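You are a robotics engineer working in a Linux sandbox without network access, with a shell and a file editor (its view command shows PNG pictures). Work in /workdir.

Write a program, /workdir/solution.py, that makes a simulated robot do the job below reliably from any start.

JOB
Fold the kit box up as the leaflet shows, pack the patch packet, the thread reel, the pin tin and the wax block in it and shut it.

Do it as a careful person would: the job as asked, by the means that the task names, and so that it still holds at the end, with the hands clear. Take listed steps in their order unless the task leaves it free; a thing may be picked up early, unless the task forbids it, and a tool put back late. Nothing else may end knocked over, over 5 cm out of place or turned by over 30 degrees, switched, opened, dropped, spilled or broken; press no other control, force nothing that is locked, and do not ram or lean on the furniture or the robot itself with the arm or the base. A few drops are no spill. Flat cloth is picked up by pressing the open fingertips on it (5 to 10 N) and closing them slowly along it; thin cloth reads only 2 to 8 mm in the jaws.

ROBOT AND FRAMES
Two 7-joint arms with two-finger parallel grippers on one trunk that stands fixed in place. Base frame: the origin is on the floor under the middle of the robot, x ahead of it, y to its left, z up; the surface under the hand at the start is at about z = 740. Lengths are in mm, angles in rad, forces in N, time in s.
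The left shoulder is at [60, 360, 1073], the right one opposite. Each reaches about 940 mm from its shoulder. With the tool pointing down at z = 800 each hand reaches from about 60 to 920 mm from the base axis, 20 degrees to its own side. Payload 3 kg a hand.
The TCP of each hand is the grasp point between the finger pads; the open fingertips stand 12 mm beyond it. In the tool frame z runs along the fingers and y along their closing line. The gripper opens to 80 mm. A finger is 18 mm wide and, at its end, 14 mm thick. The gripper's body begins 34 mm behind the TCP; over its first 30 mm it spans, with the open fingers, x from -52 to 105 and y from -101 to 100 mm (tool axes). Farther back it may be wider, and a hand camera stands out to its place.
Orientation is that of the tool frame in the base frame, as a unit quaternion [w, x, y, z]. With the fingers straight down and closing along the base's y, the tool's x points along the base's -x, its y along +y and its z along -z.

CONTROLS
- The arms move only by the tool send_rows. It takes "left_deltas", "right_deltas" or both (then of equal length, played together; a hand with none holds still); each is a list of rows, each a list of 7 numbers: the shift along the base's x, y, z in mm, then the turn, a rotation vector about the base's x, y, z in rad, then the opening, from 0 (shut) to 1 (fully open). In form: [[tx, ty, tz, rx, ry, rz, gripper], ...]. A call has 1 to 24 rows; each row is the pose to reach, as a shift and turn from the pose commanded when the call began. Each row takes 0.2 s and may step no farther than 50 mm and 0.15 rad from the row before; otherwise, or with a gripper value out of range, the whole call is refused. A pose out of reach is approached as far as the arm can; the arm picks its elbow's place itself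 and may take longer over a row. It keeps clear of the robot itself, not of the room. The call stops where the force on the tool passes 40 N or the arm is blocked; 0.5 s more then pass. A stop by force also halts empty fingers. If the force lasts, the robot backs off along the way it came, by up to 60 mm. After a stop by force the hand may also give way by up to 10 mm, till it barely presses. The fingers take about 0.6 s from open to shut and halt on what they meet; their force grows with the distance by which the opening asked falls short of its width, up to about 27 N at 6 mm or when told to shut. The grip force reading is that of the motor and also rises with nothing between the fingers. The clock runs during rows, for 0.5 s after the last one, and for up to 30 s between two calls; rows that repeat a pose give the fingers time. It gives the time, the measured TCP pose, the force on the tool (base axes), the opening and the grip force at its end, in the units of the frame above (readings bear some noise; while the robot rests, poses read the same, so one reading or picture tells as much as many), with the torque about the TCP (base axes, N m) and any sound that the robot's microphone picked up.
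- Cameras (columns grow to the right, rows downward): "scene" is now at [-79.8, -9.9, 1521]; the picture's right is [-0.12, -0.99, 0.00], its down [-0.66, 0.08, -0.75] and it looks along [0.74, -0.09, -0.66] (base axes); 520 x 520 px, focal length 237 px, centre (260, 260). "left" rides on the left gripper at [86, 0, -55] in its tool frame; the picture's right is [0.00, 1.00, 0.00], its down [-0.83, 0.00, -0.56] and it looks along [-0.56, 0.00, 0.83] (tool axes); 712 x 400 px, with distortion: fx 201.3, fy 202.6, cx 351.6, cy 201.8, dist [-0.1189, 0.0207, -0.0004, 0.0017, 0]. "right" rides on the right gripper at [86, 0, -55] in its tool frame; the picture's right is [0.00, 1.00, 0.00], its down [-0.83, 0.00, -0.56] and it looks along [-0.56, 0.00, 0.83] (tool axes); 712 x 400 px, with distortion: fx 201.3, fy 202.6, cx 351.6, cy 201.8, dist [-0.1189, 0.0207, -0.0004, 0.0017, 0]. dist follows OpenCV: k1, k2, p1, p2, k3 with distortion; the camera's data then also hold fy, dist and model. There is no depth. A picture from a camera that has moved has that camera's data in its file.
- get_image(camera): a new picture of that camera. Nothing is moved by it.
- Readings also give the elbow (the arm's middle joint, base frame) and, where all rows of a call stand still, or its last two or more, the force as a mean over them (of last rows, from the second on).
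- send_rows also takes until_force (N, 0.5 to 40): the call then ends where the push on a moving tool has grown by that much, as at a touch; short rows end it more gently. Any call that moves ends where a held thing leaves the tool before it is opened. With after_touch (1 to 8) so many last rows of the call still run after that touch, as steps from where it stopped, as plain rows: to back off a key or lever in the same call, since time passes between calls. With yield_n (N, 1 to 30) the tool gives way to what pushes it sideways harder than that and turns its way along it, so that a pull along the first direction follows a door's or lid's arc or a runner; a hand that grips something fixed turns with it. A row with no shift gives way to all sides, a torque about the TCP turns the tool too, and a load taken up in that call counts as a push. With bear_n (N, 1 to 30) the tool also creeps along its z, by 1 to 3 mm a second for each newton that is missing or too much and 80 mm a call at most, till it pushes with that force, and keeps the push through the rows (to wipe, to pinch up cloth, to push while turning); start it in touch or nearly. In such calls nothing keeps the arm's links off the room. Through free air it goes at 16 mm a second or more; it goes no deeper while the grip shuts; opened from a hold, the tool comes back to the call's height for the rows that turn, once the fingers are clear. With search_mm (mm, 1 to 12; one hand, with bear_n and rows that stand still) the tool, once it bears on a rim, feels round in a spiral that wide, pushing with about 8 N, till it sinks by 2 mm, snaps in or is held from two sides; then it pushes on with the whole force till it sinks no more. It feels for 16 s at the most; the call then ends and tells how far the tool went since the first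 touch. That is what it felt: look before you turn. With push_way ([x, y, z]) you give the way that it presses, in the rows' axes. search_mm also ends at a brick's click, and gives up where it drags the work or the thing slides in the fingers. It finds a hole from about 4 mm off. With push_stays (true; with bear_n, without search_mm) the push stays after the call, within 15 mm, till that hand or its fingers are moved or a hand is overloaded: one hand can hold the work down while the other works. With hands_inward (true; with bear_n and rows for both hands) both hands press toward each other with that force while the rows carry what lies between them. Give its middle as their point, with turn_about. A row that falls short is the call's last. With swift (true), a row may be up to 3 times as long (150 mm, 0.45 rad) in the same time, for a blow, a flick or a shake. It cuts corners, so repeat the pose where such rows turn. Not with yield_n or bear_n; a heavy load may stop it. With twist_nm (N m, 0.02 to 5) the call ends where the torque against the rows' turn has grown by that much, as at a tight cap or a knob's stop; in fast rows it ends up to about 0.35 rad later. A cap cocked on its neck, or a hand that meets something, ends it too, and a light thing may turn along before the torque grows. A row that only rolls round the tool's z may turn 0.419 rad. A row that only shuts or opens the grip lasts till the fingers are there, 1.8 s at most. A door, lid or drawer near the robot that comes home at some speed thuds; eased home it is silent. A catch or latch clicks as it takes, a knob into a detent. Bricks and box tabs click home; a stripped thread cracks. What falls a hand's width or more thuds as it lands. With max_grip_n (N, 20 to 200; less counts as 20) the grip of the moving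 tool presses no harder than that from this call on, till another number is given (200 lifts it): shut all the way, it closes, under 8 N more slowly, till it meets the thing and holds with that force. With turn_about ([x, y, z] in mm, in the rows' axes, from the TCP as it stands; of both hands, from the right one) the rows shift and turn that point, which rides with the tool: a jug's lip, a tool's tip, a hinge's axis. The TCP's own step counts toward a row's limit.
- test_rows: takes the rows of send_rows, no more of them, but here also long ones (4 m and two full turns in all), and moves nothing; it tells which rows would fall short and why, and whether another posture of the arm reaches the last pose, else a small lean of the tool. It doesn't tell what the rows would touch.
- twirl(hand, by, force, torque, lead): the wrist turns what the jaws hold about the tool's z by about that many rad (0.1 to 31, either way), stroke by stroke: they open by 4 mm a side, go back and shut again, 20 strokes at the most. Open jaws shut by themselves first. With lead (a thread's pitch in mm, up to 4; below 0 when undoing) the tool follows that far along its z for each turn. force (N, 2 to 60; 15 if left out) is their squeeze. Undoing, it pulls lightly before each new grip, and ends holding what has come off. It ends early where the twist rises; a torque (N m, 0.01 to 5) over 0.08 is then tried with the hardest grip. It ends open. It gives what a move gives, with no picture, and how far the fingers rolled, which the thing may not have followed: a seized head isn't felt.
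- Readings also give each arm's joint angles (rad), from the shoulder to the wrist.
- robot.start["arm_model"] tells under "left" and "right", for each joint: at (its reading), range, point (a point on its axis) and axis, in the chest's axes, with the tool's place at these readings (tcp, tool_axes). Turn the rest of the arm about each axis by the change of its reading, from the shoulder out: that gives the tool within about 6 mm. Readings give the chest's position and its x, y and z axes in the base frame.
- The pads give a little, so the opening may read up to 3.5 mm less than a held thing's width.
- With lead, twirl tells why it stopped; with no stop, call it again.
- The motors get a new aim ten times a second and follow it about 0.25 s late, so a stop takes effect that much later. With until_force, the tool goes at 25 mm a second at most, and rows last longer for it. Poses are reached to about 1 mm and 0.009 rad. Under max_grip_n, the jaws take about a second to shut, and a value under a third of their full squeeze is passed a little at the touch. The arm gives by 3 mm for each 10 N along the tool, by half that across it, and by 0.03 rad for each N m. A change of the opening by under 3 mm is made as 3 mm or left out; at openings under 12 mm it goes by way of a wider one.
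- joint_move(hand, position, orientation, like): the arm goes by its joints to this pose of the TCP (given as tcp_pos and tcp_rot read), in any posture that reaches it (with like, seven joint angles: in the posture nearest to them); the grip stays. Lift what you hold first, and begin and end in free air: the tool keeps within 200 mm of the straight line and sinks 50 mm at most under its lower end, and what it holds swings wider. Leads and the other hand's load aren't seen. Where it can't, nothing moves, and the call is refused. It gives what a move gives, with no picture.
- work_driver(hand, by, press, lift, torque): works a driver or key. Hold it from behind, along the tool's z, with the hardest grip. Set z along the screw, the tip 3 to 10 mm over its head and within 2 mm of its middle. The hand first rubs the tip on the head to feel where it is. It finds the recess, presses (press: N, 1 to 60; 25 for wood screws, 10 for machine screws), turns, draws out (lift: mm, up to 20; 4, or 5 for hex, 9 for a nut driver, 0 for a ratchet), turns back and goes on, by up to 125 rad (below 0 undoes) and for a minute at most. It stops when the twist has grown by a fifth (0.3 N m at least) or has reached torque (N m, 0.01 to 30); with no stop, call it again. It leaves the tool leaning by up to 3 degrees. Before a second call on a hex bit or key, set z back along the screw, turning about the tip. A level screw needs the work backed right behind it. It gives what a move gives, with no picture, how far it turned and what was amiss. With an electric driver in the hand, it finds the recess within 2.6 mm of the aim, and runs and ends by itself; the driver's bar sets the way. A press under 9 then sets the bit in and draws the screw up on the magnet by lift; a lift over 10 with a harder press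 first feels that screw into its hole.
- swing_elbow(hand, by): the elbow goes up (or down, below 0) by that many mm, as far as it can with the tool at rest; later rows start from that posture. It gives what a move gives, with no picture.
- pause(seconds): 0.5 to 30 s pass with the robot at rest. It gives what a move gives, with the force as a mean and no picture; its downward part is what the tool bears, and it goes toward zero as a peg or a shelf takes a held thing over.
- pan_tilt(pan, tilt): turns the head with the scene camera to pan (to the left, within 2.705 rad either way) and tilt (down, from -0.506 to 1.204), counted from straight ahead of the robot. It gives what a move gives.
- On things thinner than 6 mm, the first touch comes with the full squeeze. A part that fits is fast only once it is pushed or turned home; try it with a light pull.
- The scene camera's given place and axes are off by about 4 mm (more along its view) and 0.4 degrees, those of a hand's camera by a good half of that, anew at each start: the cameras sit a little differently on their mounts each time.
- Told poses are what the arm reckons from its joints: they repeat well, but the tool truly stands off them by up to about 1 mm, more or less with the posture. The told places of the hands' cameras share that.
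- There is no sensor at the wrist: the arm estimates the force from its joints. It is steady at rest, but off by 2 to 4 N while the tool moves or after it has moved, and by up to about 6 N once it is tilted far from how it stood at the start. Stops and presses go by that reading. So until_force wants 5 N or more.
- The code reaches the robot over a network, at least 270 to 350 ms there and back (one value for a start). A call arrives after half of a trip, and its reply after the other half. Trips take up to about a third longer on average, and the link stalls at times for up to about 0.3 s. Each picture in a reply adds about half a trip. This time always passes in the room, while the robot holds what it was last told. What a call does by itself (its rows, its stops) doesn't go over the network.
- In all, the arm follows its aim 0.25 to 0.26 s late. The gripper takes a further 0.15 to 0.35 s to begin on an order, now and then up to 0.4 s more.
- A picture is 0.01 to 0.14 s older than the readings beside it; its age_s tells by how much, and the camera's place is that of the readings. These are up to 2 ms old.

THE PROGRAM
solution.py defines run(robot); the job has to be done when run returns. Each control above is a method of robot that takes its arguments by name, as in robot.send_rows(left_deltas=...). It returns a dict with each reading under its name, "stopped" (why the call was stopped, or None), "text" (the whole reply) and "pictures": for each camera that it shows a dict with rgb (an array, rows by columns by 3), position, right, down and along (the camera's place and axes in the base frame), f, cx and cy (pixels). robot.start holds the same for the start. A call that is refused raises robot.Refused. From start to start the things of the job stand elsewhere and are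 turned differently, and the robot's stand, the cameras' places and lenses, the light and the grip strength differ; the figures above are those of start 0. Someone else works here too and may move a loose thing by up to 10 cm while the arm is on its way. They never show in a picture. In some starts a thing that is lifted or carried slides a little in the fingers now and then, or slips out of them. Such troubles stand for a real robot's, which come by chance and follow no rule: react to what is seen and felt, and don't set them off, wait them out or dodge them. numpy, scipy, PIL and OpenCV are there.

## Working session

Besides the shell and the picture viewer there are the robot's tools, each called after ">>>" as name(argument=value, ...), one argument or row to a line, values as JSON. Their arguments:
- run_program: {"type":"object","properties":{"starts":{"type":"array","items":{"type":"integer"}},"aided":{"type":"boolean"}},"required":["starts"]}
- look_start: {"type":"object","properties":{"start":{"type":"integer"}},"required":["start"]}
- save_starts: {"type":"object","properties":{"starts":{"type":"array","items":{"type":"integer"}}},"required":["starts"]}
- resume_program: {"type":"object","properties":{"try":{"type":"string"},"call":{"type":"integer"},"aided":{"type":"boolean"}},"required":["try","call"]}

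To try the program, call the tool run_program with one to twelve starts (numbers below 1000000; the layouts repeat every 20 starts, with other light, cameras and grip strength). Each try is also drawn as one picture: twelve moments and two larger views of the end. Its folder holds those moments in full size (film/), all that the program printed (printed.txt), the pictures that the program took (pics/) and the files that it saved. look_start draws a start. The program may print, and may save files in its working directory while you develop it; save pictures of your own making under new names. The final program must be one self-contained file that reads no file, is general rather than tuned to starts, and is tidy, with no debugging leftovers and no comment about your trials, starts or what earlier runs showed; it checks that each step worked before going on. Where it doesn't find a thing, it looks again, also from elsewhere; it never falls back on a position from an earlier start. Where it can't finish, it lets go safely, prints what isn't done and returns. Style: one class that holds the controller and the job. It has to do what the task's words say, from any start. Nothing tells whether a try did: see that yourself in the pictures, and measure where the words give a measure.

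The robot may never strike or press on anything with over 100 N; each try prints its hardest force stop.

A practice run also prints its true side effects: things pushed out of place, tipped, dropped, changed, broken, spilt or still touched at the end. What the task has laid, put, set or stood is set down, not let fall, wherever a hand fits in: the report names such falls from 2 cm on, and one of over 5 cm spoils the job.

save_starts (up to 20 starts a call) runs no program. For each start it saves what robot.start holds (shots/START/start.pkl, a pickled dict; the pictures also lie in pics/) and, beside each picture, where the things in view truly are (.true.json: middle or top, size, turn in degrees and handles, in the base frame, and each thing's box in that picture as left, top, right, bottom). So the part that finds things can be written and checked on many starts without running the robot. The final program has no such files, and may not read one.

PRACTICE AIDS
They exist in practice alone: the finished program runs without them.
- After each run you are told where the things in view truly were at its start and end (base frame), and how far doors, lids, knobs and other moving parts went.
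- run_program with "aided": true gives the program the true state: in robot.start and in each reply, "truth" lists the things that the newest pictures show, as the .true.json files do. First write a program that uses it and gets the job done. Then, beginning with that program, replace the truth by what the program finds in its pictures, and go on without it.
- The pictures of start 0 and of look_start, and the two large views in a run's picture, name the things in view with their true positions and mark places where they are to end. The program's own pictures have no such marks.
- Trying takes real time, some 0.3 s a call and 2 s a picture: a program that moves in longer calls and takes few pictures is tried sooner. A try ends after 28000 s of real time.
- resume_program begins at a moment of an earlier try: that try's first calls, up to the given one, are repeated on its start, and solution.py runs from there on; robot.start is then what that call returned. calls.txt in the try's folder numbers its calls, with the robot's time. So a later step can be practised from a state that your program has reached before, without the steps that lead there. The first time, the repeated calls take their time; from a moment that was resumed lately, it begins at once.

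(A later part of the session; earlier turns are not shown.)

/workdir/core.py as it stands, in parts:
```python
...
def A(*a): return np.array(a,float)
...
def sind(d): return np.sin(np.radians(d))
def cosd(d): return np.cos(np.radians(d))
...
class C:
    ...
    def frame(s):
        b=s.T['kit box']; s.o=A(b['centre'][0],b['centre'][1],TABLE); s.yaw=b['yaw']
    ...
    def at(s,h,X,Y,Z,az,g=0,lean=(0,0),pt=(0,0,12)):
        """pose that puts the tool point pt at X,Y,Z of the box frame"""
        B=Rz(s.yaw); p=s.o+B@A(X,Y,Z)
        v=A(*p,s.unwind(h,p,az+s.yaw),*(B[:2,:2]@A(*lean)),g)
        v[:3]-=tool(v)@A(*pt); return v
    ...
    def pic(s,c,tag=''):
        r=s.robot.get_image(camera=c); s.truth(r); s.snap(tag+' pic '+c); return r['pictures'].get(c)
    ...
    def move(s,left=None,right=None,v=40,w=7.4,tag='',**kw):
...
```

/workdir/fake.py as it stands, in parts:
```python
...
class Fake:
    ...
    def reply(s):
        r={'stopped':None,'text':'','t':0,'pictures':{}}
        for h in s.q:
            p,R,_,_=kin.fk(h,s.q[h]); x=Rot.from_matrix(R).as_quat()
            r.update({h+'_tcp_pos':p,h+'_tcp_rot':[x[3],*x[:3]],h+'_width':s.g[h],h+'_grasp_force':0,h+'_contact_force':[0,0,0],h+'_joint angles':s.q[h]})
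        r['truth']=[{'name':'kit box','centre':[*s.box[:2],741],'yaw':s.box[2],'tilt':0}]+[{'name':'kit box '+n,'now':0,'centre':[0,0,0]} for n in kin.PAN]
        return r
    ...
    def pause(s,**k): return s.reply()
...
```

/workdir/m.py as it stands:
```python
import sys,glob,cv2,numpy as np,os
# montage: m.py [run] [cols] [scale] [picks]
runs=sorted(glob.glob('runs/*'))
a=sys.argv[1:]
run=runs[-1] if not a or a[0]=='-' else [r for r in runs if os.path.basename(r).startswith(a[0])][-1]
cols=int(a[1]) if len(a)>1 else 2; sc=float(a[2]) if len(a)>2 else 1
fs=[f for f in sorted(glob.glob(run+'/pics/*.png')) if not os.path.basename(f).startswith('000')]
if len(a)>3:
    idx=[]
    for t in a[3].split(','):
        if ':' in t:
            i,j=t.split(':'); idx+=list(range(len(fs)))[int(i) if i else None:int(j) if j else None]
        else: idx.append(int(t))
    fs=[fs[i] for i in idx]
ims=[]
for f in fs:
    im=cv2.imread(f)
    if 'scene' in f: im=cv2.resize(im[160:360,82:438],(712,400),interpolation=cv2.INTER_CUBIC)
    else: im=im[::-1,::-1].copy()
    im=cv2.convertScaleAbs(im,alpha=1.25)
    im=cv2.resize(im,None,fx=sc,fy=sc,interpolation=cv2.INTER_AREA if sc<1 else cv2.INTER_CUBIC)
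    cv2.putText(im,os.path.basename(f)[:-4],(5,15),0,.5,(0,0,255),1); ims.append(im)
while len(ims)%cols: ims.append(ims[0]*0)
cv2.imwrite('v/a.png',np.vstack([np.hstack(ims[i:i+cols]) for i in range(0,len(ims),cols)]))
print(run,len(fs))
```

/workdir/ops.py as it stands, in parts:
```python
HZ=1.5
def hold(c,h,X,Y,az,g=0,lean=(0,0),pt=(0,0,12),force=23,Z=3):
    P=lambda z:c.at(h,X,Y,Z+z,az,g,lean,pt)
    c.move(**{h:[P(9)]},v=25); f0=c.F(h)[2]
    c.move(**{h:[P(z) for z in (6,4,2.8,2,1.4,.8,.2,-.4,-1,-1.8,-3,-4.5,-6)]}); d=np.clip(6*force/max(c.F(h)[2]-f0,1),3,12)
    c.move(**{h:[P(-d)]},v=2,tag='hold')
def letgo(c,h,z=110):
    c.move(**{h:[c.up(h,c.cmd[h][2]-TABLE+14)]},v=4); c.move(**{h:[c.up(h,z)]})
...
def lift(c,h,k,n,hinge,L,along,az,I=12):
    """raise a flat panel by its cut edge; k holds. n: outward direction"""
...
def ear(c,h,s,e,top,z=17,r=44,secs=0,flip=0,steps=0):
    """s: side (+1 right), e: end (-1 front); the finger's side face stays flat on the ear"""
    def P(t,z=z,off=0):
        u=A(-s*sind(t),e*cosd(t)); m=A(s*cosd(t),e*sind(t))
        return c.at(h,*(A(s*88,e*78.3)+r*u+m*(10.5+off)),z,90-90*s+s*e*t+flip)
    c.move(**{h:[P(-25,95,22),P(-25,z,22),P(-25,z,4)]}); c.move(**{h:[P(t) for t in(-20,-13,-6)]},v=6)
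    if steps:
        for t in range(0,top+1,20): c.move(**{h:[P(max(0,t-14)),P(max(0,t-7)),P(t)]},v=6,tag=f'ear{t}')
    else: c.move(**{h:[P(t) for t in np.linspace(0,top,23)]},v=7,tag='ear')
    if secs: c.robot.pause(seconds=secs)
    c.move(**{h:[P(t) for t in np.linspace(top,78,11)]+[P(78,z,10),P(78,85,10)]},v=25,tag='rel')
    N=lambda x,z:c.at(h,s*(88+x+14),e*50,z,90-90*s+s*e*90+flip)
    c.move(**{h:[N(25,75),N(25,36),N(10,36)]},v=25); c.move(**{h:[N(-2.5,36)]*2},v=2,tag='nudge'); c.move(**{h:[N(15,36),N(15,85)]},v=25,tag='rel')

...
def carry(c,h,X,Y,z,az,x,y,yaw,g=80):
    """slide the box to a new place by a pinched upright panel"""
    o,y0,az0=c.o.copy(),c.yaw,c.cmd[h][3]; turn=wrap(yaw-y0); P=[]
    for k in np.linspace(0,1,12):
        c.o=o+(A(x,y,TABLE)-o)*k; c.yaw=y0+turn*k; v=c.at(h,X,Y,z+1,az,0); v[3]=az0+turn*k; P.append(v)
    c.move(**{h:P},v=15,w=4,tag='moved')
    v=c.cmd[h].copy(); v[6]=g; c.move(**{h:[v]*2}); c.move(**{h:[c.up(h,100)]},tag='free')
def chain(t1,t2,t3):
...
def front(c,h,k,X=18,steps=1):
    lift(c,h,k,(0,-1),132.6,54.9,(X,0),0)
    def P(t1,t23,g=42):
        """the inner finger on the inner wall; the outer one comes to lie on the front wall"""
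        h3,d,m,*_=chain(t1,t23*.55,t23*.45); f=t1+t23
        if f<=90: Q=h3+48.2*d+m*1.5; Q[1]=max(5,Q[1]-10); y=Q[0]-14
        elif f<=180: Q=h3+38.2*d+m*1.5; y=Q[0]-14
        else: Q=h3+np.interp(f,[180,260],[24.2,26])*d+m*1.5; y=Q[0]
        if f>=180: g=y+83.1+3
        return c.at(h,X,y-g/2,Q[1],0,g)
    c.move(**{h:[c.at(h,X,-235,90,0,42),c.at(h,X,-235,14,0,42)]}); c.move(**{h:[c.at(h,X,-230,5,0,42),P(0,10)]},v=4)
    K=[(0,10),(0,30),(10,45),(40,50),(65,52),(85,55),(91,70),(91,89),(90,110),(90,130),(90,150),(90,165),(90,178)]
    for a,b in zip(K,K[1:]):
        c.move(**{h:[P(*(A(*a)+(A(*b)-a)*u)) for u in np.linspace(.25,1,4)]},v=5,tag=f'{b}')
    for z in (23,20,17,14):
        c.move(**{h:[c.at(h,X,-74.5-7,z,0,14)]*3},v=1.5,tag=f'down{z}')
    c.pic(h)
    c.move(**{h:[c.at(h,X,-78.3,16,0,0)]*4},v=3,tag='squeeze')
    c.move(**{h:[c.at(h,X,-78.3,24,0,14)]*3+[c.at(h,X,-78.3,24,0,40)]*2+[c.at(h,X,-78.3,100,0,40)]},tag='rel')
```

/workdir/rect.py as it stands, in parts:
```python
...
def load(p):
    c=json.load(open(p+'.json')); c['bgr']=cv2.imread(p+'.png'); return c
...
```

>>> resume_program(
  try="028_start10",
  call=66,
  aided=true,
)

```text
start 10: the program ran to its end; ended at 336 s after 58 calls; force stops 0; side effects: kit box is still touched; kit box lid is still touched; picture: runs/029_start10/film.png
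truly, at the start (base frame, mm): kit box middle [600.0, -53.0, 741.0], turned 161.0 degrees; patch packet middle [672.0, 293.0, 750.0], turned 21.0 degrees; kit box inside top [599.0, -55.0, 743.0], turned 161.0 degrees; thread reel middle [442.0, 164.0, 754.0], turned -60.0 degrees; pin tin middle [540.0, 354.0, 749.0], turned -16.0 degrees; wax block middle [595.0, 202.0, 749.0], turned -26.0 degrees; kit box left back ear middle [671.0, -191.0, 741.0], turned to 0.0 degrees (shut 90.0, open 0.0); kit box back wall middle [565.0, -155.0, 741.0], turned to -0.0 degrees (shut 90.0, open 0.0); kit box left lid wing middle [627.0, -287.0, 741.0], turned to 0.0 degrees (shut 90.0, open 0.0); kit box left side middle [706.0, -90.0, 741.0], turned to 0.0 degrees (shut 90.0, open 0.0); kit box lid middle [532.0, -251.0, 741.0], turned to 0.0 degrees (shut 90.0, open 0.0); kit box right front ear middle [529.0, 85.0, 741.0], turned to -0.0 degrees (shut 90.0, open 0.0); kit box right back ear middle [459.0, -118.0, 741.0], turned to 0.0 degrees (shut 90.0, open 0.0); box leaflet middle [894.0, -45.0, 873.0], turned -88.0 degrees; kit box right lid wing middle [435.0, -221.0, 741.0], turned to 0.0 degrees (shut 90.0, open 0.0); kit box left front ear middle [741.0, 12.0, 741.0], turned to -0.0 degrees (shut 90.0, open 0.0)
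truly, at the end (base frame, mm): kit box middle [514.0, -149.0, 742.0], turned 179.0 degrees; patch packet middle [672.0, 293.0, 750.0], turned 21.0 degrees; kit box inside top [514.0, -150.0, 743.0], turned 179.0 degrees; thread reel middle [442.0, 164.0, 754.0], turned -60.0 degrees; pin tin middle [540.0, 354.0, 749.0], turned -16.0 degrees; wax block middle [595.0, 202.0, 749.0], turned -26.0 degrees; kit box left back ear middle [614.0, -253.0, 767.0], turned to -34.4 degrees (shut 90.0, open 0.0); kit box back wall middle [512.0, -256.0, 741.0], turned to -0.0 degrees (shut 90.0, open 0.0); kit box inner wall middle [516.0, -58.0, 799.0], turned to 76.6 degrees (shut 90.0, open 0.0); kit box wall top middle [517.0, -35.0, 785.0], turned to 27.7 degrees (shut 90.0, open 0.0); kit box right front ear middle [459.0, -68.0, 767.0], turned to 88.1 degrees (shut 90.0, open 0.0); kit box front wall middle [516.0, -51.0, 762.0], turned to 52.2 degrees (shut 90.0, open 0.0); kit box left side middle [600.0, -151.0, 767.0], turned to 90.8 degrees (shut 90.0, open 0.0); kit box left front ear middle [573.0, -71.0, 767.0], turned to 88.0 degrees (shut 90.0, open 0.0); kit box lid middle [510.0, -358.0, 741.0], turned to 0.0 degrees (shut 90.0, open 0.0); kit box left lid wing middle [611.0, -363.0, 742.0], turned to 0.2 degrees (shut 90.0, open 0.0)
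truly, parts that move: kit box left back ear turns from 90 (shut) to 0 (open) degrees: 0 at the start, -65.9 to 0 on the way, -34.4 at the end; kit box back wall turns from 90 (shut) to 0 (open) degrees: -0 at the start, -0 to -0 on the way, -0 at the end; kit box left lid wing turns from 90 (shut) to 0 (open) degrees: 0 at the start, 0 to 0.2 on the way, 0.2 at the end; kit box left side turns from 90 (shut) to 0 (open) degrees: 0 at the start, 0 to 157.1 on the way, 90.8 at the end; kit box lid turns from 90 (shut) to 0 (open) degrees: 0 at the start, 0 to 0 on the way, 0 at the end; kit box right front ear turns from 90 (shut) to 0 (open) degrees: -0 at the start, -76.7 to 162.5 on the way, 88.1 at the end; kit box right back ear turns from 90 (shut) to 0 (open) degrees: 0 at the start, -76.7 to 0 on the way, -43 at the end; kit box right lid wing turns from 90 (shut) to 0 (open) degrees: 0 at the start, 0 to 0.1 on the way, 0.1 at the end
```

```bash
cd /workdir && ./L | sed 's/LBE=[-0-9]* *//; s/RBE=[-0-9]* *//'; python3 m.py - 3 0.66
```

```text
 # 0 pic left box[513, -149] y179.0 RFE=-43 RS=95 LS=93
hold r tcp[1.8 165.8 15.2] e[1.8 0.8 8. ] F[4.7 1. 22. ] w=79.7 # 1 hold box[513, -149] y179.0 RFE=-43 RS=95 
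ear l tcp[-64.5 -39. 29.7] e[-0.1 0.7 0.7] F[3.1 -0.6 -1.1] # 2 ear box[513, -149] y179.0 LFE=162 LS=84 
rel l tcp[-49.3 -107.3 74.8] e[-0.1 0.2 0.5] F[-0.8 -0.7 -0.5] rel l tcp[-50.2 -107.8 98.3] e[-1. -0.3 1.3] F[1.5 1.5 -0.9] # 3 rel box[513, -149] y179.0 LFE=86 
nudge l tcp[-100.1 -49.1 48.8] e[-0.6 0.9 0.8] F[0.3 -0.9 -2. ] # 4 nudge box[513, -149] y179.0 LS=92 LFE=86 
rel l tcp[-117.4 -49.8 97.5] e[-0.4 0.2 0.5] F[0.7 0. -1.3] # 5 rel box[513, -149] y179.0 LS=92 LFE=86 
ear l tcp[63.9 -39.9 30. ] e[-0.5 -0.2 1. ] F[-0.9 -0.4 -0.9] # 6 ear box[513, -149] y179.0 RFE=162 RS=86 
rel l tcp[49.1 -108. 75.1] e[-0.1 -0.5 0.8] F[-0.8 -0.9 -2.4] rel l tcp[48.4 -107.5 98.1] e[-0.8 0. 1.1] F[0.1 0. -2.5] # 7 rel box[513, -149] y179.0 RFE=86 
nudge l tcp[99.4 -49.6 48.8] e[-0.1 0.4 0.8] F[4.3 -1.1 -3.7] # 8 nudge box[514, -149] y179.0 RS=92 RFE=86 
rel l tcp[116.5 -49.7 98.3] e[-0.5 0.3 1.3] F[0.4 -0.3 -2.9] # 9 rel box[514, -149] y179.0 RS=92 RFE=86 
 # 10 pic left box[514, -149] y179.0 RS=92 RFE=86 
hold r tcp[-54. 95.6 15.3] e[1. 0.6 8.6] F[3.3 5.1 23.3] w=79.6 # 11 hold box[514, -149] y179.0 LS=92 RS=92
 # 12 pic left box[514, -149] y179.0 LS=92 RS=92
lift l tcp[17.4 -170.2 60.7] e[-0.6 -0.7 1.9] F[1.7 -4.6 0.6] lift r tcp[-53.4 95.8 15.4] e[0.6 2.3 8.7] F[-0.2 8.1 23.2] w=79.6 # 13 lift box[514, -150] y179.0 IW=49 WT=19 LS=92 RFE=86 LFE=86
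 r tcp[-53.4 95.8 15.4] e[0.6 0.8 8.7] F[0.7 4.7 23. ] w=79.6 rel l tcp[16.9 -218.4 101.1] e[-1.1 0.6 1.1] F[1.8 -0.7 -2.9] # 14 rel box[514, -150] y179.0 LS=92 IW=21 WT=5 RFE=86
(0, 30) l tcp[17.3 -216.7 29.4] e[-0.7 -0.2 1.2] F[0.9 -2.3 -3. ] w=41.5 # 15 (0, 30) box[514, -150] y179.0 IW=23 WT=7 LS=92 FW=2 RFE=86 LFE=86
(10, 45) l tcp[17.4 -200.9 55.8] e[-0.6 0.3 1. ] F[1.9 -2.6 -3.6] w=41.5 # 16 (10, 45) box[514, -150] y179.0 IW=34 WT=12 LS=92 FW=11 RFE=86 LFE=86
(40, 50) l tcp[17.4 -159.6 91.7] e[-0.6 0.1 1. ] F[1.2 -4.7 -2.2] w=41.3 # 17 (40, 50) box[514, -150] y179.0 IW=40 WT=15 FW=39 LS=90 RFE=87 LFE=87
(65, 52) l tcp[17.4 -121.7 102.7] e[-0.6 0. 1.6] F[1.2 -5.3 0.7] w=41.5 # 18 (65, 52) box[514, -150] y179.0 IW=40 WT=15 FW=64 RFE=88 LS=90 LFE=88
(85, 55) l tcp[17.4 -89.7 97.9] e[-0.6 0.2 1.8] F[0.9 -3.3 1.6] w=41.5 # 19 (85, 55) box[514, -150] y179.0 IW=41 WT=15 FW=84 RFE=89 LS=90 LFE=89
(91, 70) l tcp[17.1 -75.7 85.8] e[-0.9 0.1 2.3] F[1.9 -1.7 1.9] w=41.5 # 20 (91, 70) box[514, -150] y179.0 IW=50 WT=19 FW=90 RFE=90 LFE=90 LS=90 RS=90
(91, 89) l tcp[17.3 -68.9 72. ] e[-0.7 -0.2 1.7] F[1.7 -3. 2.3] w=34.2 # 21 (91, 89) box[514, -150] y179.0 WT=23 IW=66 FW=90 RFE=90 LFE=90 LS=90 RS=90
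(90, 110) l tcp[17.1 -68.9 63.8] e[-0.9 0.2 3. ] F[0.9 -1.6 3.1] w=34.3 # 22 (90, 110) box[514, -150] y179.0 WT=24 IW=82 FW=90 RFE=90 LFE=90 LS=90 RS=90
(90, 130) l tcp[16.6 -69.8 55. ] e[-1.4 0.8 3.4] F[0.9 0.3 3.5] w=31.5 # 23 (90, 130) box[514, -150] y179.0 WT=24 IW=99 FW=90 RFE=90 LFE=90 LS=90 RS=90
(90, 150) l tcp[16.4 -72.8 47.3] e[-1.6 0.7 3.3] F[2.5 -0.1 3.6] w=24.0 # 24 (90, 150) box[514, -150] y179.0 IW=122 WT=22 FW=88 RFE=90 LFE=90 LS=90 RS=90
(90, 165) l tcp[16.3 -74.8 42.9] e[-1.7 1.6 3.1] F[0.5 2.7 3.3] w=19.2 # 25 (90, 165) box[514, -149] y179.0 IW=134 WT=21 FW=90 RFE=90 LFE=90 LS=90 RS=90
(90, 178) l tcp[16.5 -75.7 42.2] e[-1.5 3.6 4.6] F[0.6 5.2 5.6] w=15.1 # 26 (90, 178) box[514, -149] y179.0 IW=134 WT=27 FW=90 RFE=90 LFE=90 LS=90 RS=90
down23 l tcp[16.5 -77.5 40.7] e[-1.5 4. 5.7] F[-0.3 5.9 6.4] w=11.4 # 27 down23 box[514, -149] y179.0 IW=130 WT=39 FW=91 RFE=90 LFE=90 LS=90 RS=90
down20 l tcp[16.8 -77.8 35.9] e[-1.2 3.7 3.9] F[0.2 5.2 4.6] w=14.5 # 28 down20 box[514, -149] y179.0 IW=127 FW=91 WT=44 RFE=90 LFE=90 LS=90 RS=90
down17 l tcp[16.8 -78.1 33.1] e[-1.2 3.4 4.1] F[1.6 4.7 4.4] w=14.5 # 29 down17 box[514, -149] y179.0 IW=127 FW=91 WT=45 RFE=90 LFE=90 LS=91 RS=91
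down14 l tcp[16.9 -78.5 29.8] e[-1.1 3. 3.8] F[1.7 4.5 3.7] w=14.3 # 30 down14 box[514, -149] y179.0 IW=126 FW=91 WT=47 RFE=90 LFE=90 LS=91 RS=91
 # 31 pic left box[514, -149] y179.0 IW=126 FW=91 WT=47 RFE=90 LFE=90 LS=91 RS=91
squeeze l tcp[16.7 -79.3 29. ] e[-1.3 -1. 1. ] F[1.4 -3.3 -0.6] w=8.8 # 32 squeeze box[514, -149] y179.0 IW=123 FW=91 WT=56 RFE=90 LFE=90 LS=91 RS=91
rel l tcp[17.9 -78.2 113.2] e[-0.1 0.1 1.2] F[-0.3 -0. -3.3] w=40.1 # 33 rel box[514, -149] y179.0 IW=77 WT=28 RFE=88 FW=52 LS=91 LFE=88
 # 34 pic left box[514, -149] y179.0 IW=77 WT=28 RFE=88 FW=52 LS=91 LFE=88
runs/029_start10 5
```

View /workdir/v/a.png

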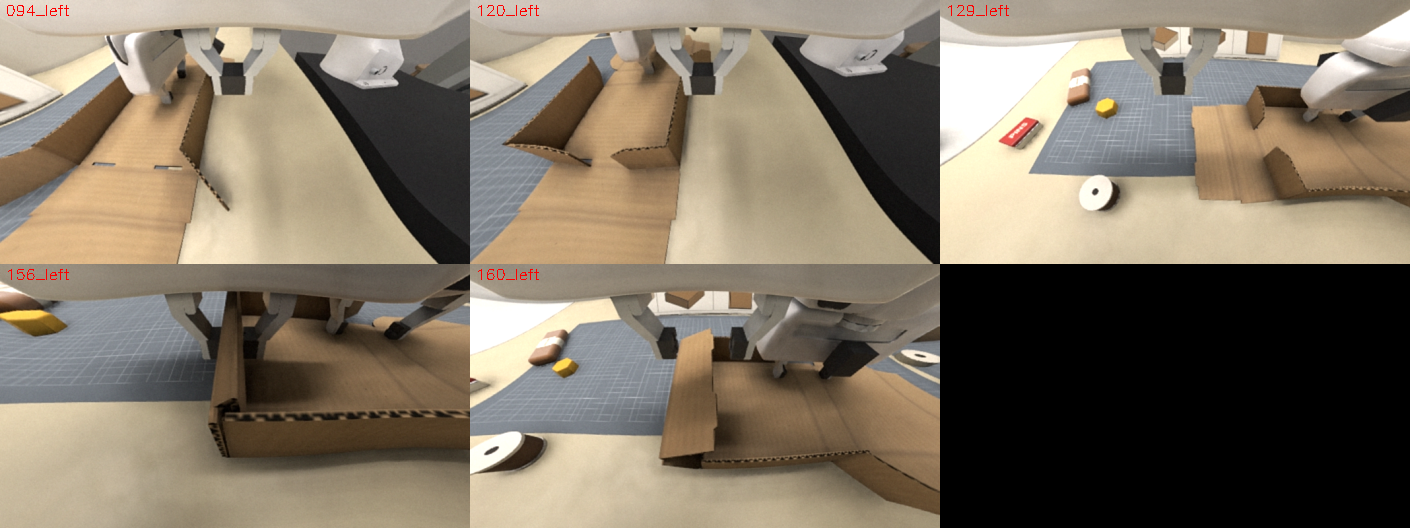

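```bash
cd /workdir
tail -14 runs/029_start10/calls.txt | tr '\n' ';'
cat > e2.py <<'EOF'
def run(robot):
    c=C(robot); c.frame(); h='left'; X=18
    c.cmd[h]=c.at(h,X,-81.5,14,0,14)
    for z in (12,9,6,3,0,-2):
        c.move(**{h:[c.at(h,X,-85,z,0,14)]*3},v=1.5,tag=f'down{z}')
    c.pic(h)
    c.move(**{h:[c.at(h,X,-78.3,0,0,0)]*4},v=3,tag='squeeze')
    c.move(**{h:[c.at(h,X,-78.3,9,0,0)]+[c.at(h,X,-78.3,9,0,14)]*3+[c.at(h,X,-78.3,9,0,40)]*2+[c.at(h,X,-78.3,100,0,40)]},v=10,tag='rel')
    c.pic('left')
EOF
cat core.py ops.py e2.py > solution.py
```

```text
111 313.8 s send_rows;112 315.4 s send_rows;113 317.1 s send_rows;114 318.8 s send_rows;115 320.5 s send_rows;116 323.0 s send_rows;117 325.4 s send_rows;118 327.1 s send_rows;119 328.8 s send_rows;120 330.5 s send_rows;121 330.8 s get_image;122 332.9 s send_rows;123 335.5 s send_rows;124 335.9 s get_image;
```

>>> resume_program(
  try="029_start10",
  call=120,
  aided=true,
)

```text
start 10: the program ran to its end; ended at 349 s after 10 calls; force stops 0; side effects: kit box is still touched; kit box lid is still touched; picture: runs/030_start10/film.png
truly, at the start (base frame, mm): kit box middle [600.0, -53.0, 741.0], turned 161.0 degrees; patch packet middle [672.0, 293.0, 750.0], turned 21.0 degrees; kit box inside top [599.0, -55.0, 743.0], turned 161.0 degrees; thread reel middle [442.0, 164.0, 754.0], turned -60.0 degrees; pin tin middle [540.0, 354.0, 749.0], turned -16.0 degrees; wax block middle [595.0, 202.0, 749.0], turned -26.0 degrees; kit box left back ear middle [671.0, -191.0, 741.0], turned to 0.0 degrees (shut 90.0, open 0.0); kit box back wall middle [565.0, -155.0, 741.0], turned to -0.0 degrees (shut 90.0, open 0.0); kit box left lid wing middle [627.0, -287.0,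 741.0], turned to 0.0 degrees (shut 90.0, open 0.0); kit box left side middle [706.0, -90.0, 741.0], turned to 0.0 degrees (shut 90.0, open 0.0); kit box lid middle [532.0, -251.0, 741.0], turned to 0.0 degrees (shut 90.0, open 0.0); kit box right front ear middle [529.0, 85.0, 741.0], turned to -0.0 degrees (shut 90.0, open 0.0); kit box right back ear middle [459.0, -118.0, 741.0], turned to 0.0 degrees (shut 90.0, open 0.0); box leaflet middle [894.0, -45.0, 873.0], turned -88.0 degrees; kit box right lid wing middle [435.0, -221.0, 741.0], turned to 0.0 degrees (shut 90.0, open 0.0); kit box left front ear middle [741.0, 12.0, 741.0], turned to -0.0 degrees (shut 90.0, open 0.0)
truly, at the end (base frame, mm): kit box middle [514.0, -149.0, 742.0], turned 179.0 degrees; patch packet middle [672.0, 293.0, 750.0], turned 21.0 degrees; kit box inside top [514.0, -150.0, 743.0], turned 179.0 degrees; thread reel middle [442.0, 164.0, 754.0], turned -60.0 degrees; pin tin middle [540.0, 354.0, 749.0], turned -16.0 degrees; wax block middle [595.0, 202.0, 749.0], turned -26.0 degrees; kit box left back ear middle [614.0, -253.0, 767.0], turned to -34.4 degrees (shut 90.0, open 0.0); kit box back wall middle [512.0, -256.0, 741.0], turned to -0.0 degrees (shut 90.0, open 0.0); kit box wall top middle [516.0, -70.0, 793.0], turned to 79.1 degrees (shut 90.0, open 0.0); kit box inner wall middle [516.0, -74.0, 769.0], turned to 100.0 degrees (shut 90.0, open 0.0); kit box front wall middle [516.0, -67.0, 767.0], turned to 89.6 degrees (shut 90.0, open 0.0); kit box left side middle [600.0, -150.0, 767.0], turned to 90.9 degrees (shut 90.0, open 0.0); kit box lid middle [510.0, -358.0, 741.0], turned to 0.0 degrees (shut 90.0, open 0.0); kit box left lid wing middle [611.0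, -363.0, 742.0], turned to 0.2 degrees (shut 90.0, open 0.0); kit box right side middle [428.0, -147.0, 767.0], turned to 91.0 degrees (shut 90.0, open 0.0); kit box right back ear middle [407.0, -246.0, 767.0], turned to -42.9 degrees (shut 90.0, open 0.0)
truly, parts that move: kit box left back ear turns from 90 (shut) to 0 (open) degrees: 0 at the start, -34.4 to 0 on the way, -34.4 at the end; kit box back wall turns from 90 (shut) to 0 (open) degrees: -0 at the start, -0 to -0 on the way, -0 at the end; kit box left lid wing turns from 90 (shut) to 0 (open) degrees: 0 at the start, 0 to 0.2 on the way, 0.2 at the end; kit box left side turns from 90 (shut) to 0 (open) degrees: 0 at the start, 0 to 92.7 on the way, 90.9 at the end; kit box lid turns from 90 (shut) to 0 (open) degrees: 0 at the start, 0 to 0 on the way, 0 at the end; kit box right front ear turns from 90 (shut) to 0 (open) degrees: -0 at the start, -43 to 162.5 on the way, 89.6 at the end; kit box right back ear turns from 90 (shut) to 0 (open) degrees: 0 at the start, -43 to 0 on the way, -42.9 at the end; kit box right lid wing turns from 90 (shut) to 0 (open) degrees: 0 at the start, 0 to 0.1 on the way, 0.1 at the end
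```

```bash
cd /workdir && ./L | sed 's/LBE=[-0-9]* *//; s/RBE=[-0-9]* *//'; python3 m.py - 2 0.9
```

```text
down12 l tcp[16.8 -80.6 28.6] e[-1.2 4.4 4.6] F[0.5 7.6 3.5] w=14.6 # 0 down12 box[514, -149] y179.0 FW=91 IW=124 WT=52 RFE=90 LFE=90 LS=91 RS=91
down9 l tcp[16.5 -81.5 24.8] e[-1.5 3.5 3.8] F[0.6 5.5 2.6] w=14.5 # 1 down9 box[514, -149] y179.0 FW=91 IW=122 WT=56 RFE=90 LFE=90 LS=91 RS=91
down6 l tcp[16.9 -81.7 22.5] e[-1.1 3.3 4.5] F[1.9 5. 4.9] w=14.3 # 2 down6 box[514, -149] y179.0 FW=91 IW=121 WT=58 RFE=90 LFE=90 LS=91 RS=91
down3 l tcp[16.8 -81.6 22.4] e[-1.2 3.4 7.4] F[3.2 3.7 9.7] w=14.3 # 3 down3 box[514, -149] y179.0 FW=90 IW=120 WT=59 RFE=90 LFE=90 LS=91 RS=91
down0 l tcp[16.9 -81.5 21.4] e[-1.1 3.5 9.4] F[5. 1.6 15. ] w=13.8 # 4 down0 box[514, -149] y179.0 FW=90 IW=109 WT=70 RFE=90 LFE=90 LS=91 RS=91
down-2 l tcp[16.9 -81.2 20.2] e[-1.1 3.8 10.2] F[5.9 0.6 17.9] w=13.8 EXTRA {'heard': 'click, click'}
 # 5 down-2 box[514, -149] y179.0 FW=90 IW=99 WT=80 RFE=90 LFE=90 LS=91 RS=91
 # 6 pic left box[514, -149] y179.0 FW=90 IW=99 WT=80 RFE=90 LFE=90 LS=91 RS=91
squeeze l tcp[17.1 -79.4 20.3] e[-0.9 -1.1 8.3] F[8.1 -10.3 15.4] w=9.4 # 7 squeeze box[514, -149] y179.0 FW=90 IW=100 WT=81 RFE=90 LFE=90 LS=91 RS=91
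rel l tcp[17.3 -77.8 113.2] e[-0.7 0.5 1.2] F[0.8 0. -2. ] w=40.3 # 8 rel box[514, -149] y179.0 WT=79 IW=100 FW=90 RFE=90 LS=91 LFE=90
 # 9 pic left box[514, -149] y179.0 WT=79 IW=100 FW=90 RFE=90 LS=91 LFE=90
runs/030_start10 2
```

View /workdir/v/a.png

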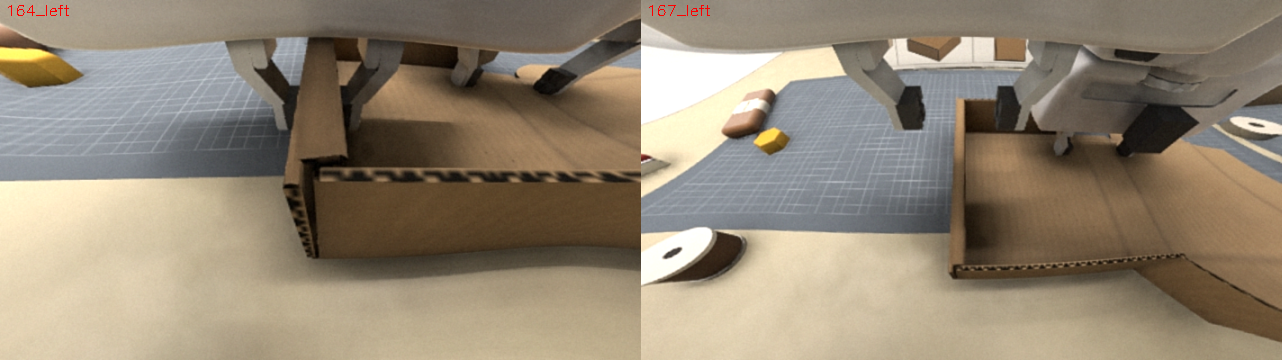

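```bash
cd /workdir
python3 - <<'EOF'
s=open('ops.py').read()
a=s.index("    for z in (23,20,17,14):")
s=s[:a]+'''    c.move(**{h:[c.at(h,X,-85,24,0,14),c.at(h,X,-85,6,0,14)]},v=2)
    c.move(**{h:[c.at(h,X,-85,-6,0,14)]*6},v=1,tag='click')
    c.move(**{h:[c.at(h,X,-80,10,0,14),c.at(h,X,-78.3,14,0,40),c.at(h,X,-78.3,14,0,40),c.at(h,X,-78.3,100,0,40)]},v=10,tag='rel')
def bend2(c,h,n,hinge,L,along,az,top,secs=0,half=14,lean=(0,0)):
    """half: how far the pushing face stands from the tool's axis"""
    n=A(*n); along=A(*along); r=L-9
    def P(d,z,k=0): return c.at(h,*(n*(d+half)+along),z,az,0,A(*lean)*k)
    def push(t):
        k=np.clip((t-60)/60,0,1)
        if t<=90: return P(hinge+L*cosd(t)+1.5*sind(t),max(5,HZ+L*sind(t)-9),k)
        return P(hinge+r*cosd(t)+1.5*sind(t),HZ+r*sind(t)-1.5*cosd(t),k)
    c.move(**{h:[P(hinge+L+10,90),P(hinge+L+10,14)]})
    c.move(**{h:[P(hinge+L+5,5)]+[push(t) for t in np.arange(top,14,-8)[::-1]]},v=8,tag='over')
    if secs: c.robot.pause(seconds=secs)
    c.move(**{h:[push(t) for t in np.arange(top,95,-10)]+[P(hinge+12,r),P(hinge+30,r),P(hinge+30,90)]},v=14,tag='rel')
'''
s=s.replace("""    N=lambda x,z:c.at(h,s*(88+x+14)""","""    if e>0: return
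    N=lambda x,z:c.at(h,s*(88+x+14)""")
open('ops.py','w').write(s)
EOF
tail -3 runs/030_start10/calls.txt | tr '\n' ';'
cat > e2.py <<'EOF'
def run(robot):
    c=C(robot); c.frame(); L,R='left','right'
    letgo(c,R,130); c.move(right=[c.at(R,0,260,150,180,0)])
    c.move(left=[c.at(L,0,-78.3,80,0,40),c.at(L,0,-78.3,22,0,40)],v=20); c.move(left=[c.at(L,0,-78.3,22,0,0)]*3,tag='pinch')
    carry(c,L,0,-78.3,22,0,500,-20,180,g=40); c.pic(L); c.frame()
    c.move(left=[c.at(L,0,-40,100,0,0)]); hold(c,L,0,-40,0,0) if 0 else None
    c.move(left=[c.at(L,0,-78.3,80,0,40),c.at(L,0,-78.3,12,0,40)],v=20); c.move(left=[c.at(L,0,-78.3,12,0,0)]*3+[c.at(L,0,-78.3,8,0,0)],v=2,tag='pinch')
    for s in (1,-1): ear(c,R,s,1,165); c.pic(R)
    c.move(left=[c.at(L,0,-78.3,12,0,0),c.at(L,0,-78.3,12,0,40),c.at(L,0,-78.3,12,0,40),c.at(L,0,-78.3,100,0,40)],v=20)
    c.move(right=[c.at(R,150,255,120,90)]); c.pic(R); c.frame()
    c.move(left=[c.at(L,-25,170,90,270,80)])
    hold(c,L,-25,170,270,80)
    lift(c,R,L,(1,0),82,43,(0,253),90)
    letgo(c,L,100); c.move(left=[c.at(L,0,60,100,270,80)]); c.move(right=[c.at(R,0,300,100,90),c.at(R,-150,255,100,90)]); c.pic(R); c.frame()
    c.move(left=[c.at(L,25,170,90,270,80)])
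    hold(c,L,25,170,270,80)
    lift(c,R,L,(-1,0),82,43,(0,253),90)
    c.move(right=[c.at(R,-100,360,100,90),c.at(R,25,360,100,180)]); c.pic(R); c.frame()
    lift(c,R,L,(0,1),286,42,(25,0),180)
    c.move(right=[c.at(R,0,360,100,90)])
    letgo(c,L,100); c.move(left=[c.at(L,0,85,90,360,80)]); hold(c,L,0,85,360,80); c.pic(R); c.frame()
    bend2(c,R,(0,1),286,42,(0,0),90,176,15,half=9)
    bend2(c,R,(1,0),82,43,(0,250),90,176,15)
    bend2(c,R,(-1,0),82,43,(0,250),90,176,0)
    c.pic(R)
EOF
cat core.py ops.py e2.py > solution.py; cat fake.py | head -70
```

```text
128 343.4 s send_rows;129 348.2 s send_rows;130 348.6 s get_image;"""offline dry run: reach and arm-arm clearance for a program"""
import sys,numpy as np,pickle,kin,os
from scipy.spatial.transform import Rotation as Rot
class Fake:
    class Refused(Exception): pass
    def __init__(s,mod,start=6,box=None):
        s.mod=mod; d=pickle.load(open(f'/workdir/shots/{start}/start.pkl','rb')); s.q={h:np.array(d[h+'_joint angles']) for h in('left','right')}; s.g={'left':80,'right':80}
        s.box=box; s.start=s.reply(); s.rep=[]
    def reply(s):
        r={'stopped':None,'text':'','t':0,'pictures':{}}
        for h in s.q:
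            p,R,_,_=kin.fk(h,s.q[h]); x=Rot.from_matrix(R).as_quat()
            r.update({h+'_tcp_pos':p,h+'_tcp_rot':[x[3],*x[:3]],h+'_width':s.g[h],h+'_grasp_force':0,h+'_contact_force':[0,0,0],h+'_joint angles':s.q[h]})
        r['truth']=[{'name':'kit box','centre':[*s.box[:2],741],'yaw':s.box[2],'tilt':0}]+[{'name':'kit box '+n,'now':0,'centre':[0,0,0]} for n in kin.PAN]
        return r
    def plan(s,P,tag,c):
        n=len(next(iter(P.values()))); worst=[1e9,1e9,0,9,9,1e9]
        for i in range(n):
            for h in P:
                v=P[h][i]; s.q[h],e,m=kin.ik(h,s.q[h],v[:3],s.mod.tool(v)); s.g[h]=v[6]
                worst[2]=max(worst[2],e); worst[3]=min(worst[3],m); worst[4]=min(worst[4],s.q[h][5])
            if i%2==0 or i==n-1:
                a=kin.spheres('left',s.q['left'],s.g['left']); b=kin.spheres('right',s.q['right'],s.g['right'])
                worst[0]=min(worst[0],kin.gap(np.vstack(a[:2]),np.vstack(b[:2]))); worst[1]=min(worst[1],kin.gap(a[2],np.vstack(b)),kin.gap(b[2],np.vstack(a)))
                al=np.vstack([a[0],a[2],b[0],b[2]]); worst[5]=min(worst[5],((745-al[:,0])*0.82+(al[:,2]-740)*0.57-al[:,3]).min())
        s.rep.append((tag,list(P),worst))
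    def send_rows(s,**k): return s.reply()
    def get_image(s,**k): return s.reply()
    def pause(s,**k): return s.reply()
    def report(s,all=False):
        for i,(tag,hs,w) in enumerate(s.rep):
            bad=w[0]<15 or w[1]<25 or w[2]>1 or w[3]<0.12 or w[4]<0.1 or w[5]<10
            if bad or (all and tag): print('!!' if bad else '  ',i,tag,''.join(h[0] for h in hs),'hands %.0f arms %.0f ikerr %.1f lim %.2f q6 %.2f leaflet %.0f'%tuple(w))
if __name__=='__main__':
    os.makedirs('/tmp/fk',exist_ok=True); sys.path.insert(0,'/workdir'); os.chdir('/tmp/fk'); import solution
    r=Fake(solution,box=[float(x) for x in sys.argv[1:4]]); solution.run(r); r.report(len(sys.argv)>4)
```

```bash
cd /workdir && python3 - <<'EOF'
s=open('fake.py').read()
s=s.replace("s.box=box;","""s.box=box
        if os.environ.get('Q'):
            S=pickle.load(open(os.environ['Q'],'rb'))[-1]; s.q={h:np.array(S['q'][h]) for h in s.q}
        """).replace("\n         s.start=s.reply()","\n        s.start=s.reply()")
open('fake.py','w').write(s)
s=open('ops.py').read()
s=s.replace("""    v=c.cmd[h].copy(); v[6]=g; c.move(**{h:[v]*2})""","""    if type(c.robot).__name__=='Fake': c.robot.box=[x,y,yaw]
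    v=c.cmd[h].copy(); v[6]=g; c.move(**{h:[v]*2})""")
open('ops.py','w').write(s)
EOF
cat core.py ops.py e2.py > solution.py; Q=/workdir/runs/030_start10/snaps.pkl python3 fake.py 514 -149 179 all
```

```text
!! 0  r hands 25 arms 21 ikerr 0.0 lim 0.83 q6 0.68 leaflet 103
!! 1  r hands 8 arms 20 ikerr 0.0 lim 0.76 q6 0.72 leaflet 128
   4 pinch l hands 153 arms 155 ikerr 0.3 lim 1.03 q6 0.56 leaflet 195
   5 moved l hands 152 arms 155 ikerr 0.2 lim 0.79 q6 0.38 leaflet 195
   7 free l hands 262 arms 275 ikerr 0.0 lim 0.76 q6 0.45 leaflet 226
   10 pinch l hands 277 arms 282 ikerr 0.3 lim 0.80 q6 0.36 leaflet 199
!! 12  r hands 33 arms 48 ikerr 0.2 lim 0.10 q6 0.19 leaflet 199
!! 13  r hands 33 arms 51 ikerr 0.1 lim 0.08 q6 0.20 leaflet 199
!! 14 ear r hands 23 arms 34 ikerr 0.2 lim 0.00 q6 0.20 leaflet 199
!! 15 ear r hands -38 arms -28 ikerr 0.2 lim 0.00 q6 0.29 leaflet 198
!! 16 rel r hands -38 arms -27 ikerr 0.2 lim 0.00 q6 0.29 leaflet 198
   17 rel r hands 44 arms 54 ikerr 0.0 lim 0.31 q6 0.42 leaflet 199
!! 18  r hands 33 arms 37 ikerr 0.1 lim 0.01 q6 0.43 leaflet 71
!! 19  r hands 33 arms 37 ikerr 0.1 lim 0.01 q6 0.50 leaflet 72
!! 20 ear r hands 23 arms 15 ikerr 0.0 lim 0.03 q6 0.46 leaflet 81
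!! 21 ear r hands -38 arms -47 ikerr 0.1 lim 0.21 q6 0.48 leaflet 127
!! 22 rel r hands -38 arms -47 ikerr 0.1 lim 0.18 q6 0.47 leaflet 125
   23 rel r hands 44 arms 51 ikerr 0.0 lim 0.30 q6 0.57 leaflet 162
!! 24  l hands 37 arms 24 ikerr 0.3 lim 0.75 q6 0.36 leaflet 162
!! 25  r hands 52 arms 55 ikerr 0.2 lim 0.04 q6 0.39 leaflet 188
   29 hold l hands 66 arms 44 ikerr 0.0 lim 0.69 q6 0.79 leaflet 127
!! 30  r hands 20 arms 16 ikerr 0.2 lim 0.00 q6 0.08 leaflet 127
!! 31  r hands 20 arms -7 ikerr 0.3 lim 0.00 q6 0.09 leaflet 127
!! 32 lift lr hands 19 arms -14 ikerr 0.3 lim 0.00 q6 0.10 leaflet 127
!! 33  lr hands 20 arms 25 ikerr 0.2 lim 0.06 q6 0.06 leaflet 127
!! 34 rel r hands 31 arms 36 ikerr 3.3 lim 0.00 q6 0.13 leaflet 127
!! 38  r hands 125 arms 30 ikerr 0.1 lim 0.07 q6 0.30 leaflet 87
!! 39  l hands 22 arms -39 ikerr 0.0 lim 0.96 q6 0.75 leaflet 87
!! 40  l hands 23 arms -29 ikerr 0.3 lim 0.81 q6 0.74 leaflet 87
!! 41  l hands 41 arms 11 ikerr 0.0 lim 0.78 q6 0.72 leaflet 87
!! 42 hold l hands 51 arms 20 ikerr 0.0 lim 0.77 q6 0.71 leaflet 87
!! 43  r hands 20 arms -32 ikerr 0.1 lim 0.27 q6 0.61 leaflet 37
!! 44  r hands 20 arms -42 ikerr 0.0 lim 0.25 q6 0.58 leaflet 33
!! 45 lift lr hands 19 arms -47 ikerr 0.0 lim 0.25 q6 0.56 leaflet 35
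!! 46  lr hands 20 arms -34 ikerr 0.3 lim 0.31 q6 0.57 leaflet 40
!! 47 rel r hands 31 arms 2 ikerr 0.0 lim 0.34 q6 0.69 leaflet 55
!! 48  r hands 66 arms 23 ikerr 0.3 lim 0.35 q6 0.40 leaflet 84
!! 49  r hands 29 arms -3 ikerr 0.3 lim 0.00 q6 0.21 leaflet 168
!! 50  r hands 28 arms -8 ikerr 8.7 lim 0.00 q6 0.18 leaflet 168
!! 51 lift lr hands -5 arms -24 ikerr 7.9 lim 0.00 q6 0.18 leaflet 168
!! 52  lr hands 1 arms -12 ikerr 0.3 lim 0.05 q6 0.25 leaflet 168
   53 rel r hands 53 arms 30 ikerr 0.0 lim 0.14 q6 0.31 leaflet 168
!! 56  l hands 87 arms 2 ikerr 0.0 lim 0.85 q6 0.76 leaflet 192
!! 57  l hands 92 arms 9 ikerr 0.1 lim 0.97 q6 0.70 leaflet 210
   60 hold l hands 130 arms 110 ikerr 0.0 lim 0.93 q6 0.55 leaflet 189
!! 62 over r hands 22 arms -7 ikerr 0.1 lim 0.24 q6 0.32 leaflet 156
!! 63 rel r hands 22 arms -7 ikerr 0.1 lim 0.24 q6 0.33 leaflet 156
!! 64  r hands 49 arms 25 ikerr 0.2 lim 0.01 q6 0.09 leaflet 189
!! 65 over r hands 30 arms 4 ikerr 0.3 lim 0.01 q6 0.09 leaflet 189
!! 66 rel r hands 30 arms 4 ikerr 0.2 lim 0.05 q6 0.11 leaflet 189
!! 67  r hands 34 arms 9 ikerr 0.3 lim 0.20 q6 0.31 leaflet 39
!! 68 over r hands 30 arms -27 ikerr 0.1 lim 0.21 q6 0.42 leaflet 38
!! 69 rel r hands 30 arms -27 ikerr 0.3 lim 0.21 q6 0.42 leaflet 69
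```

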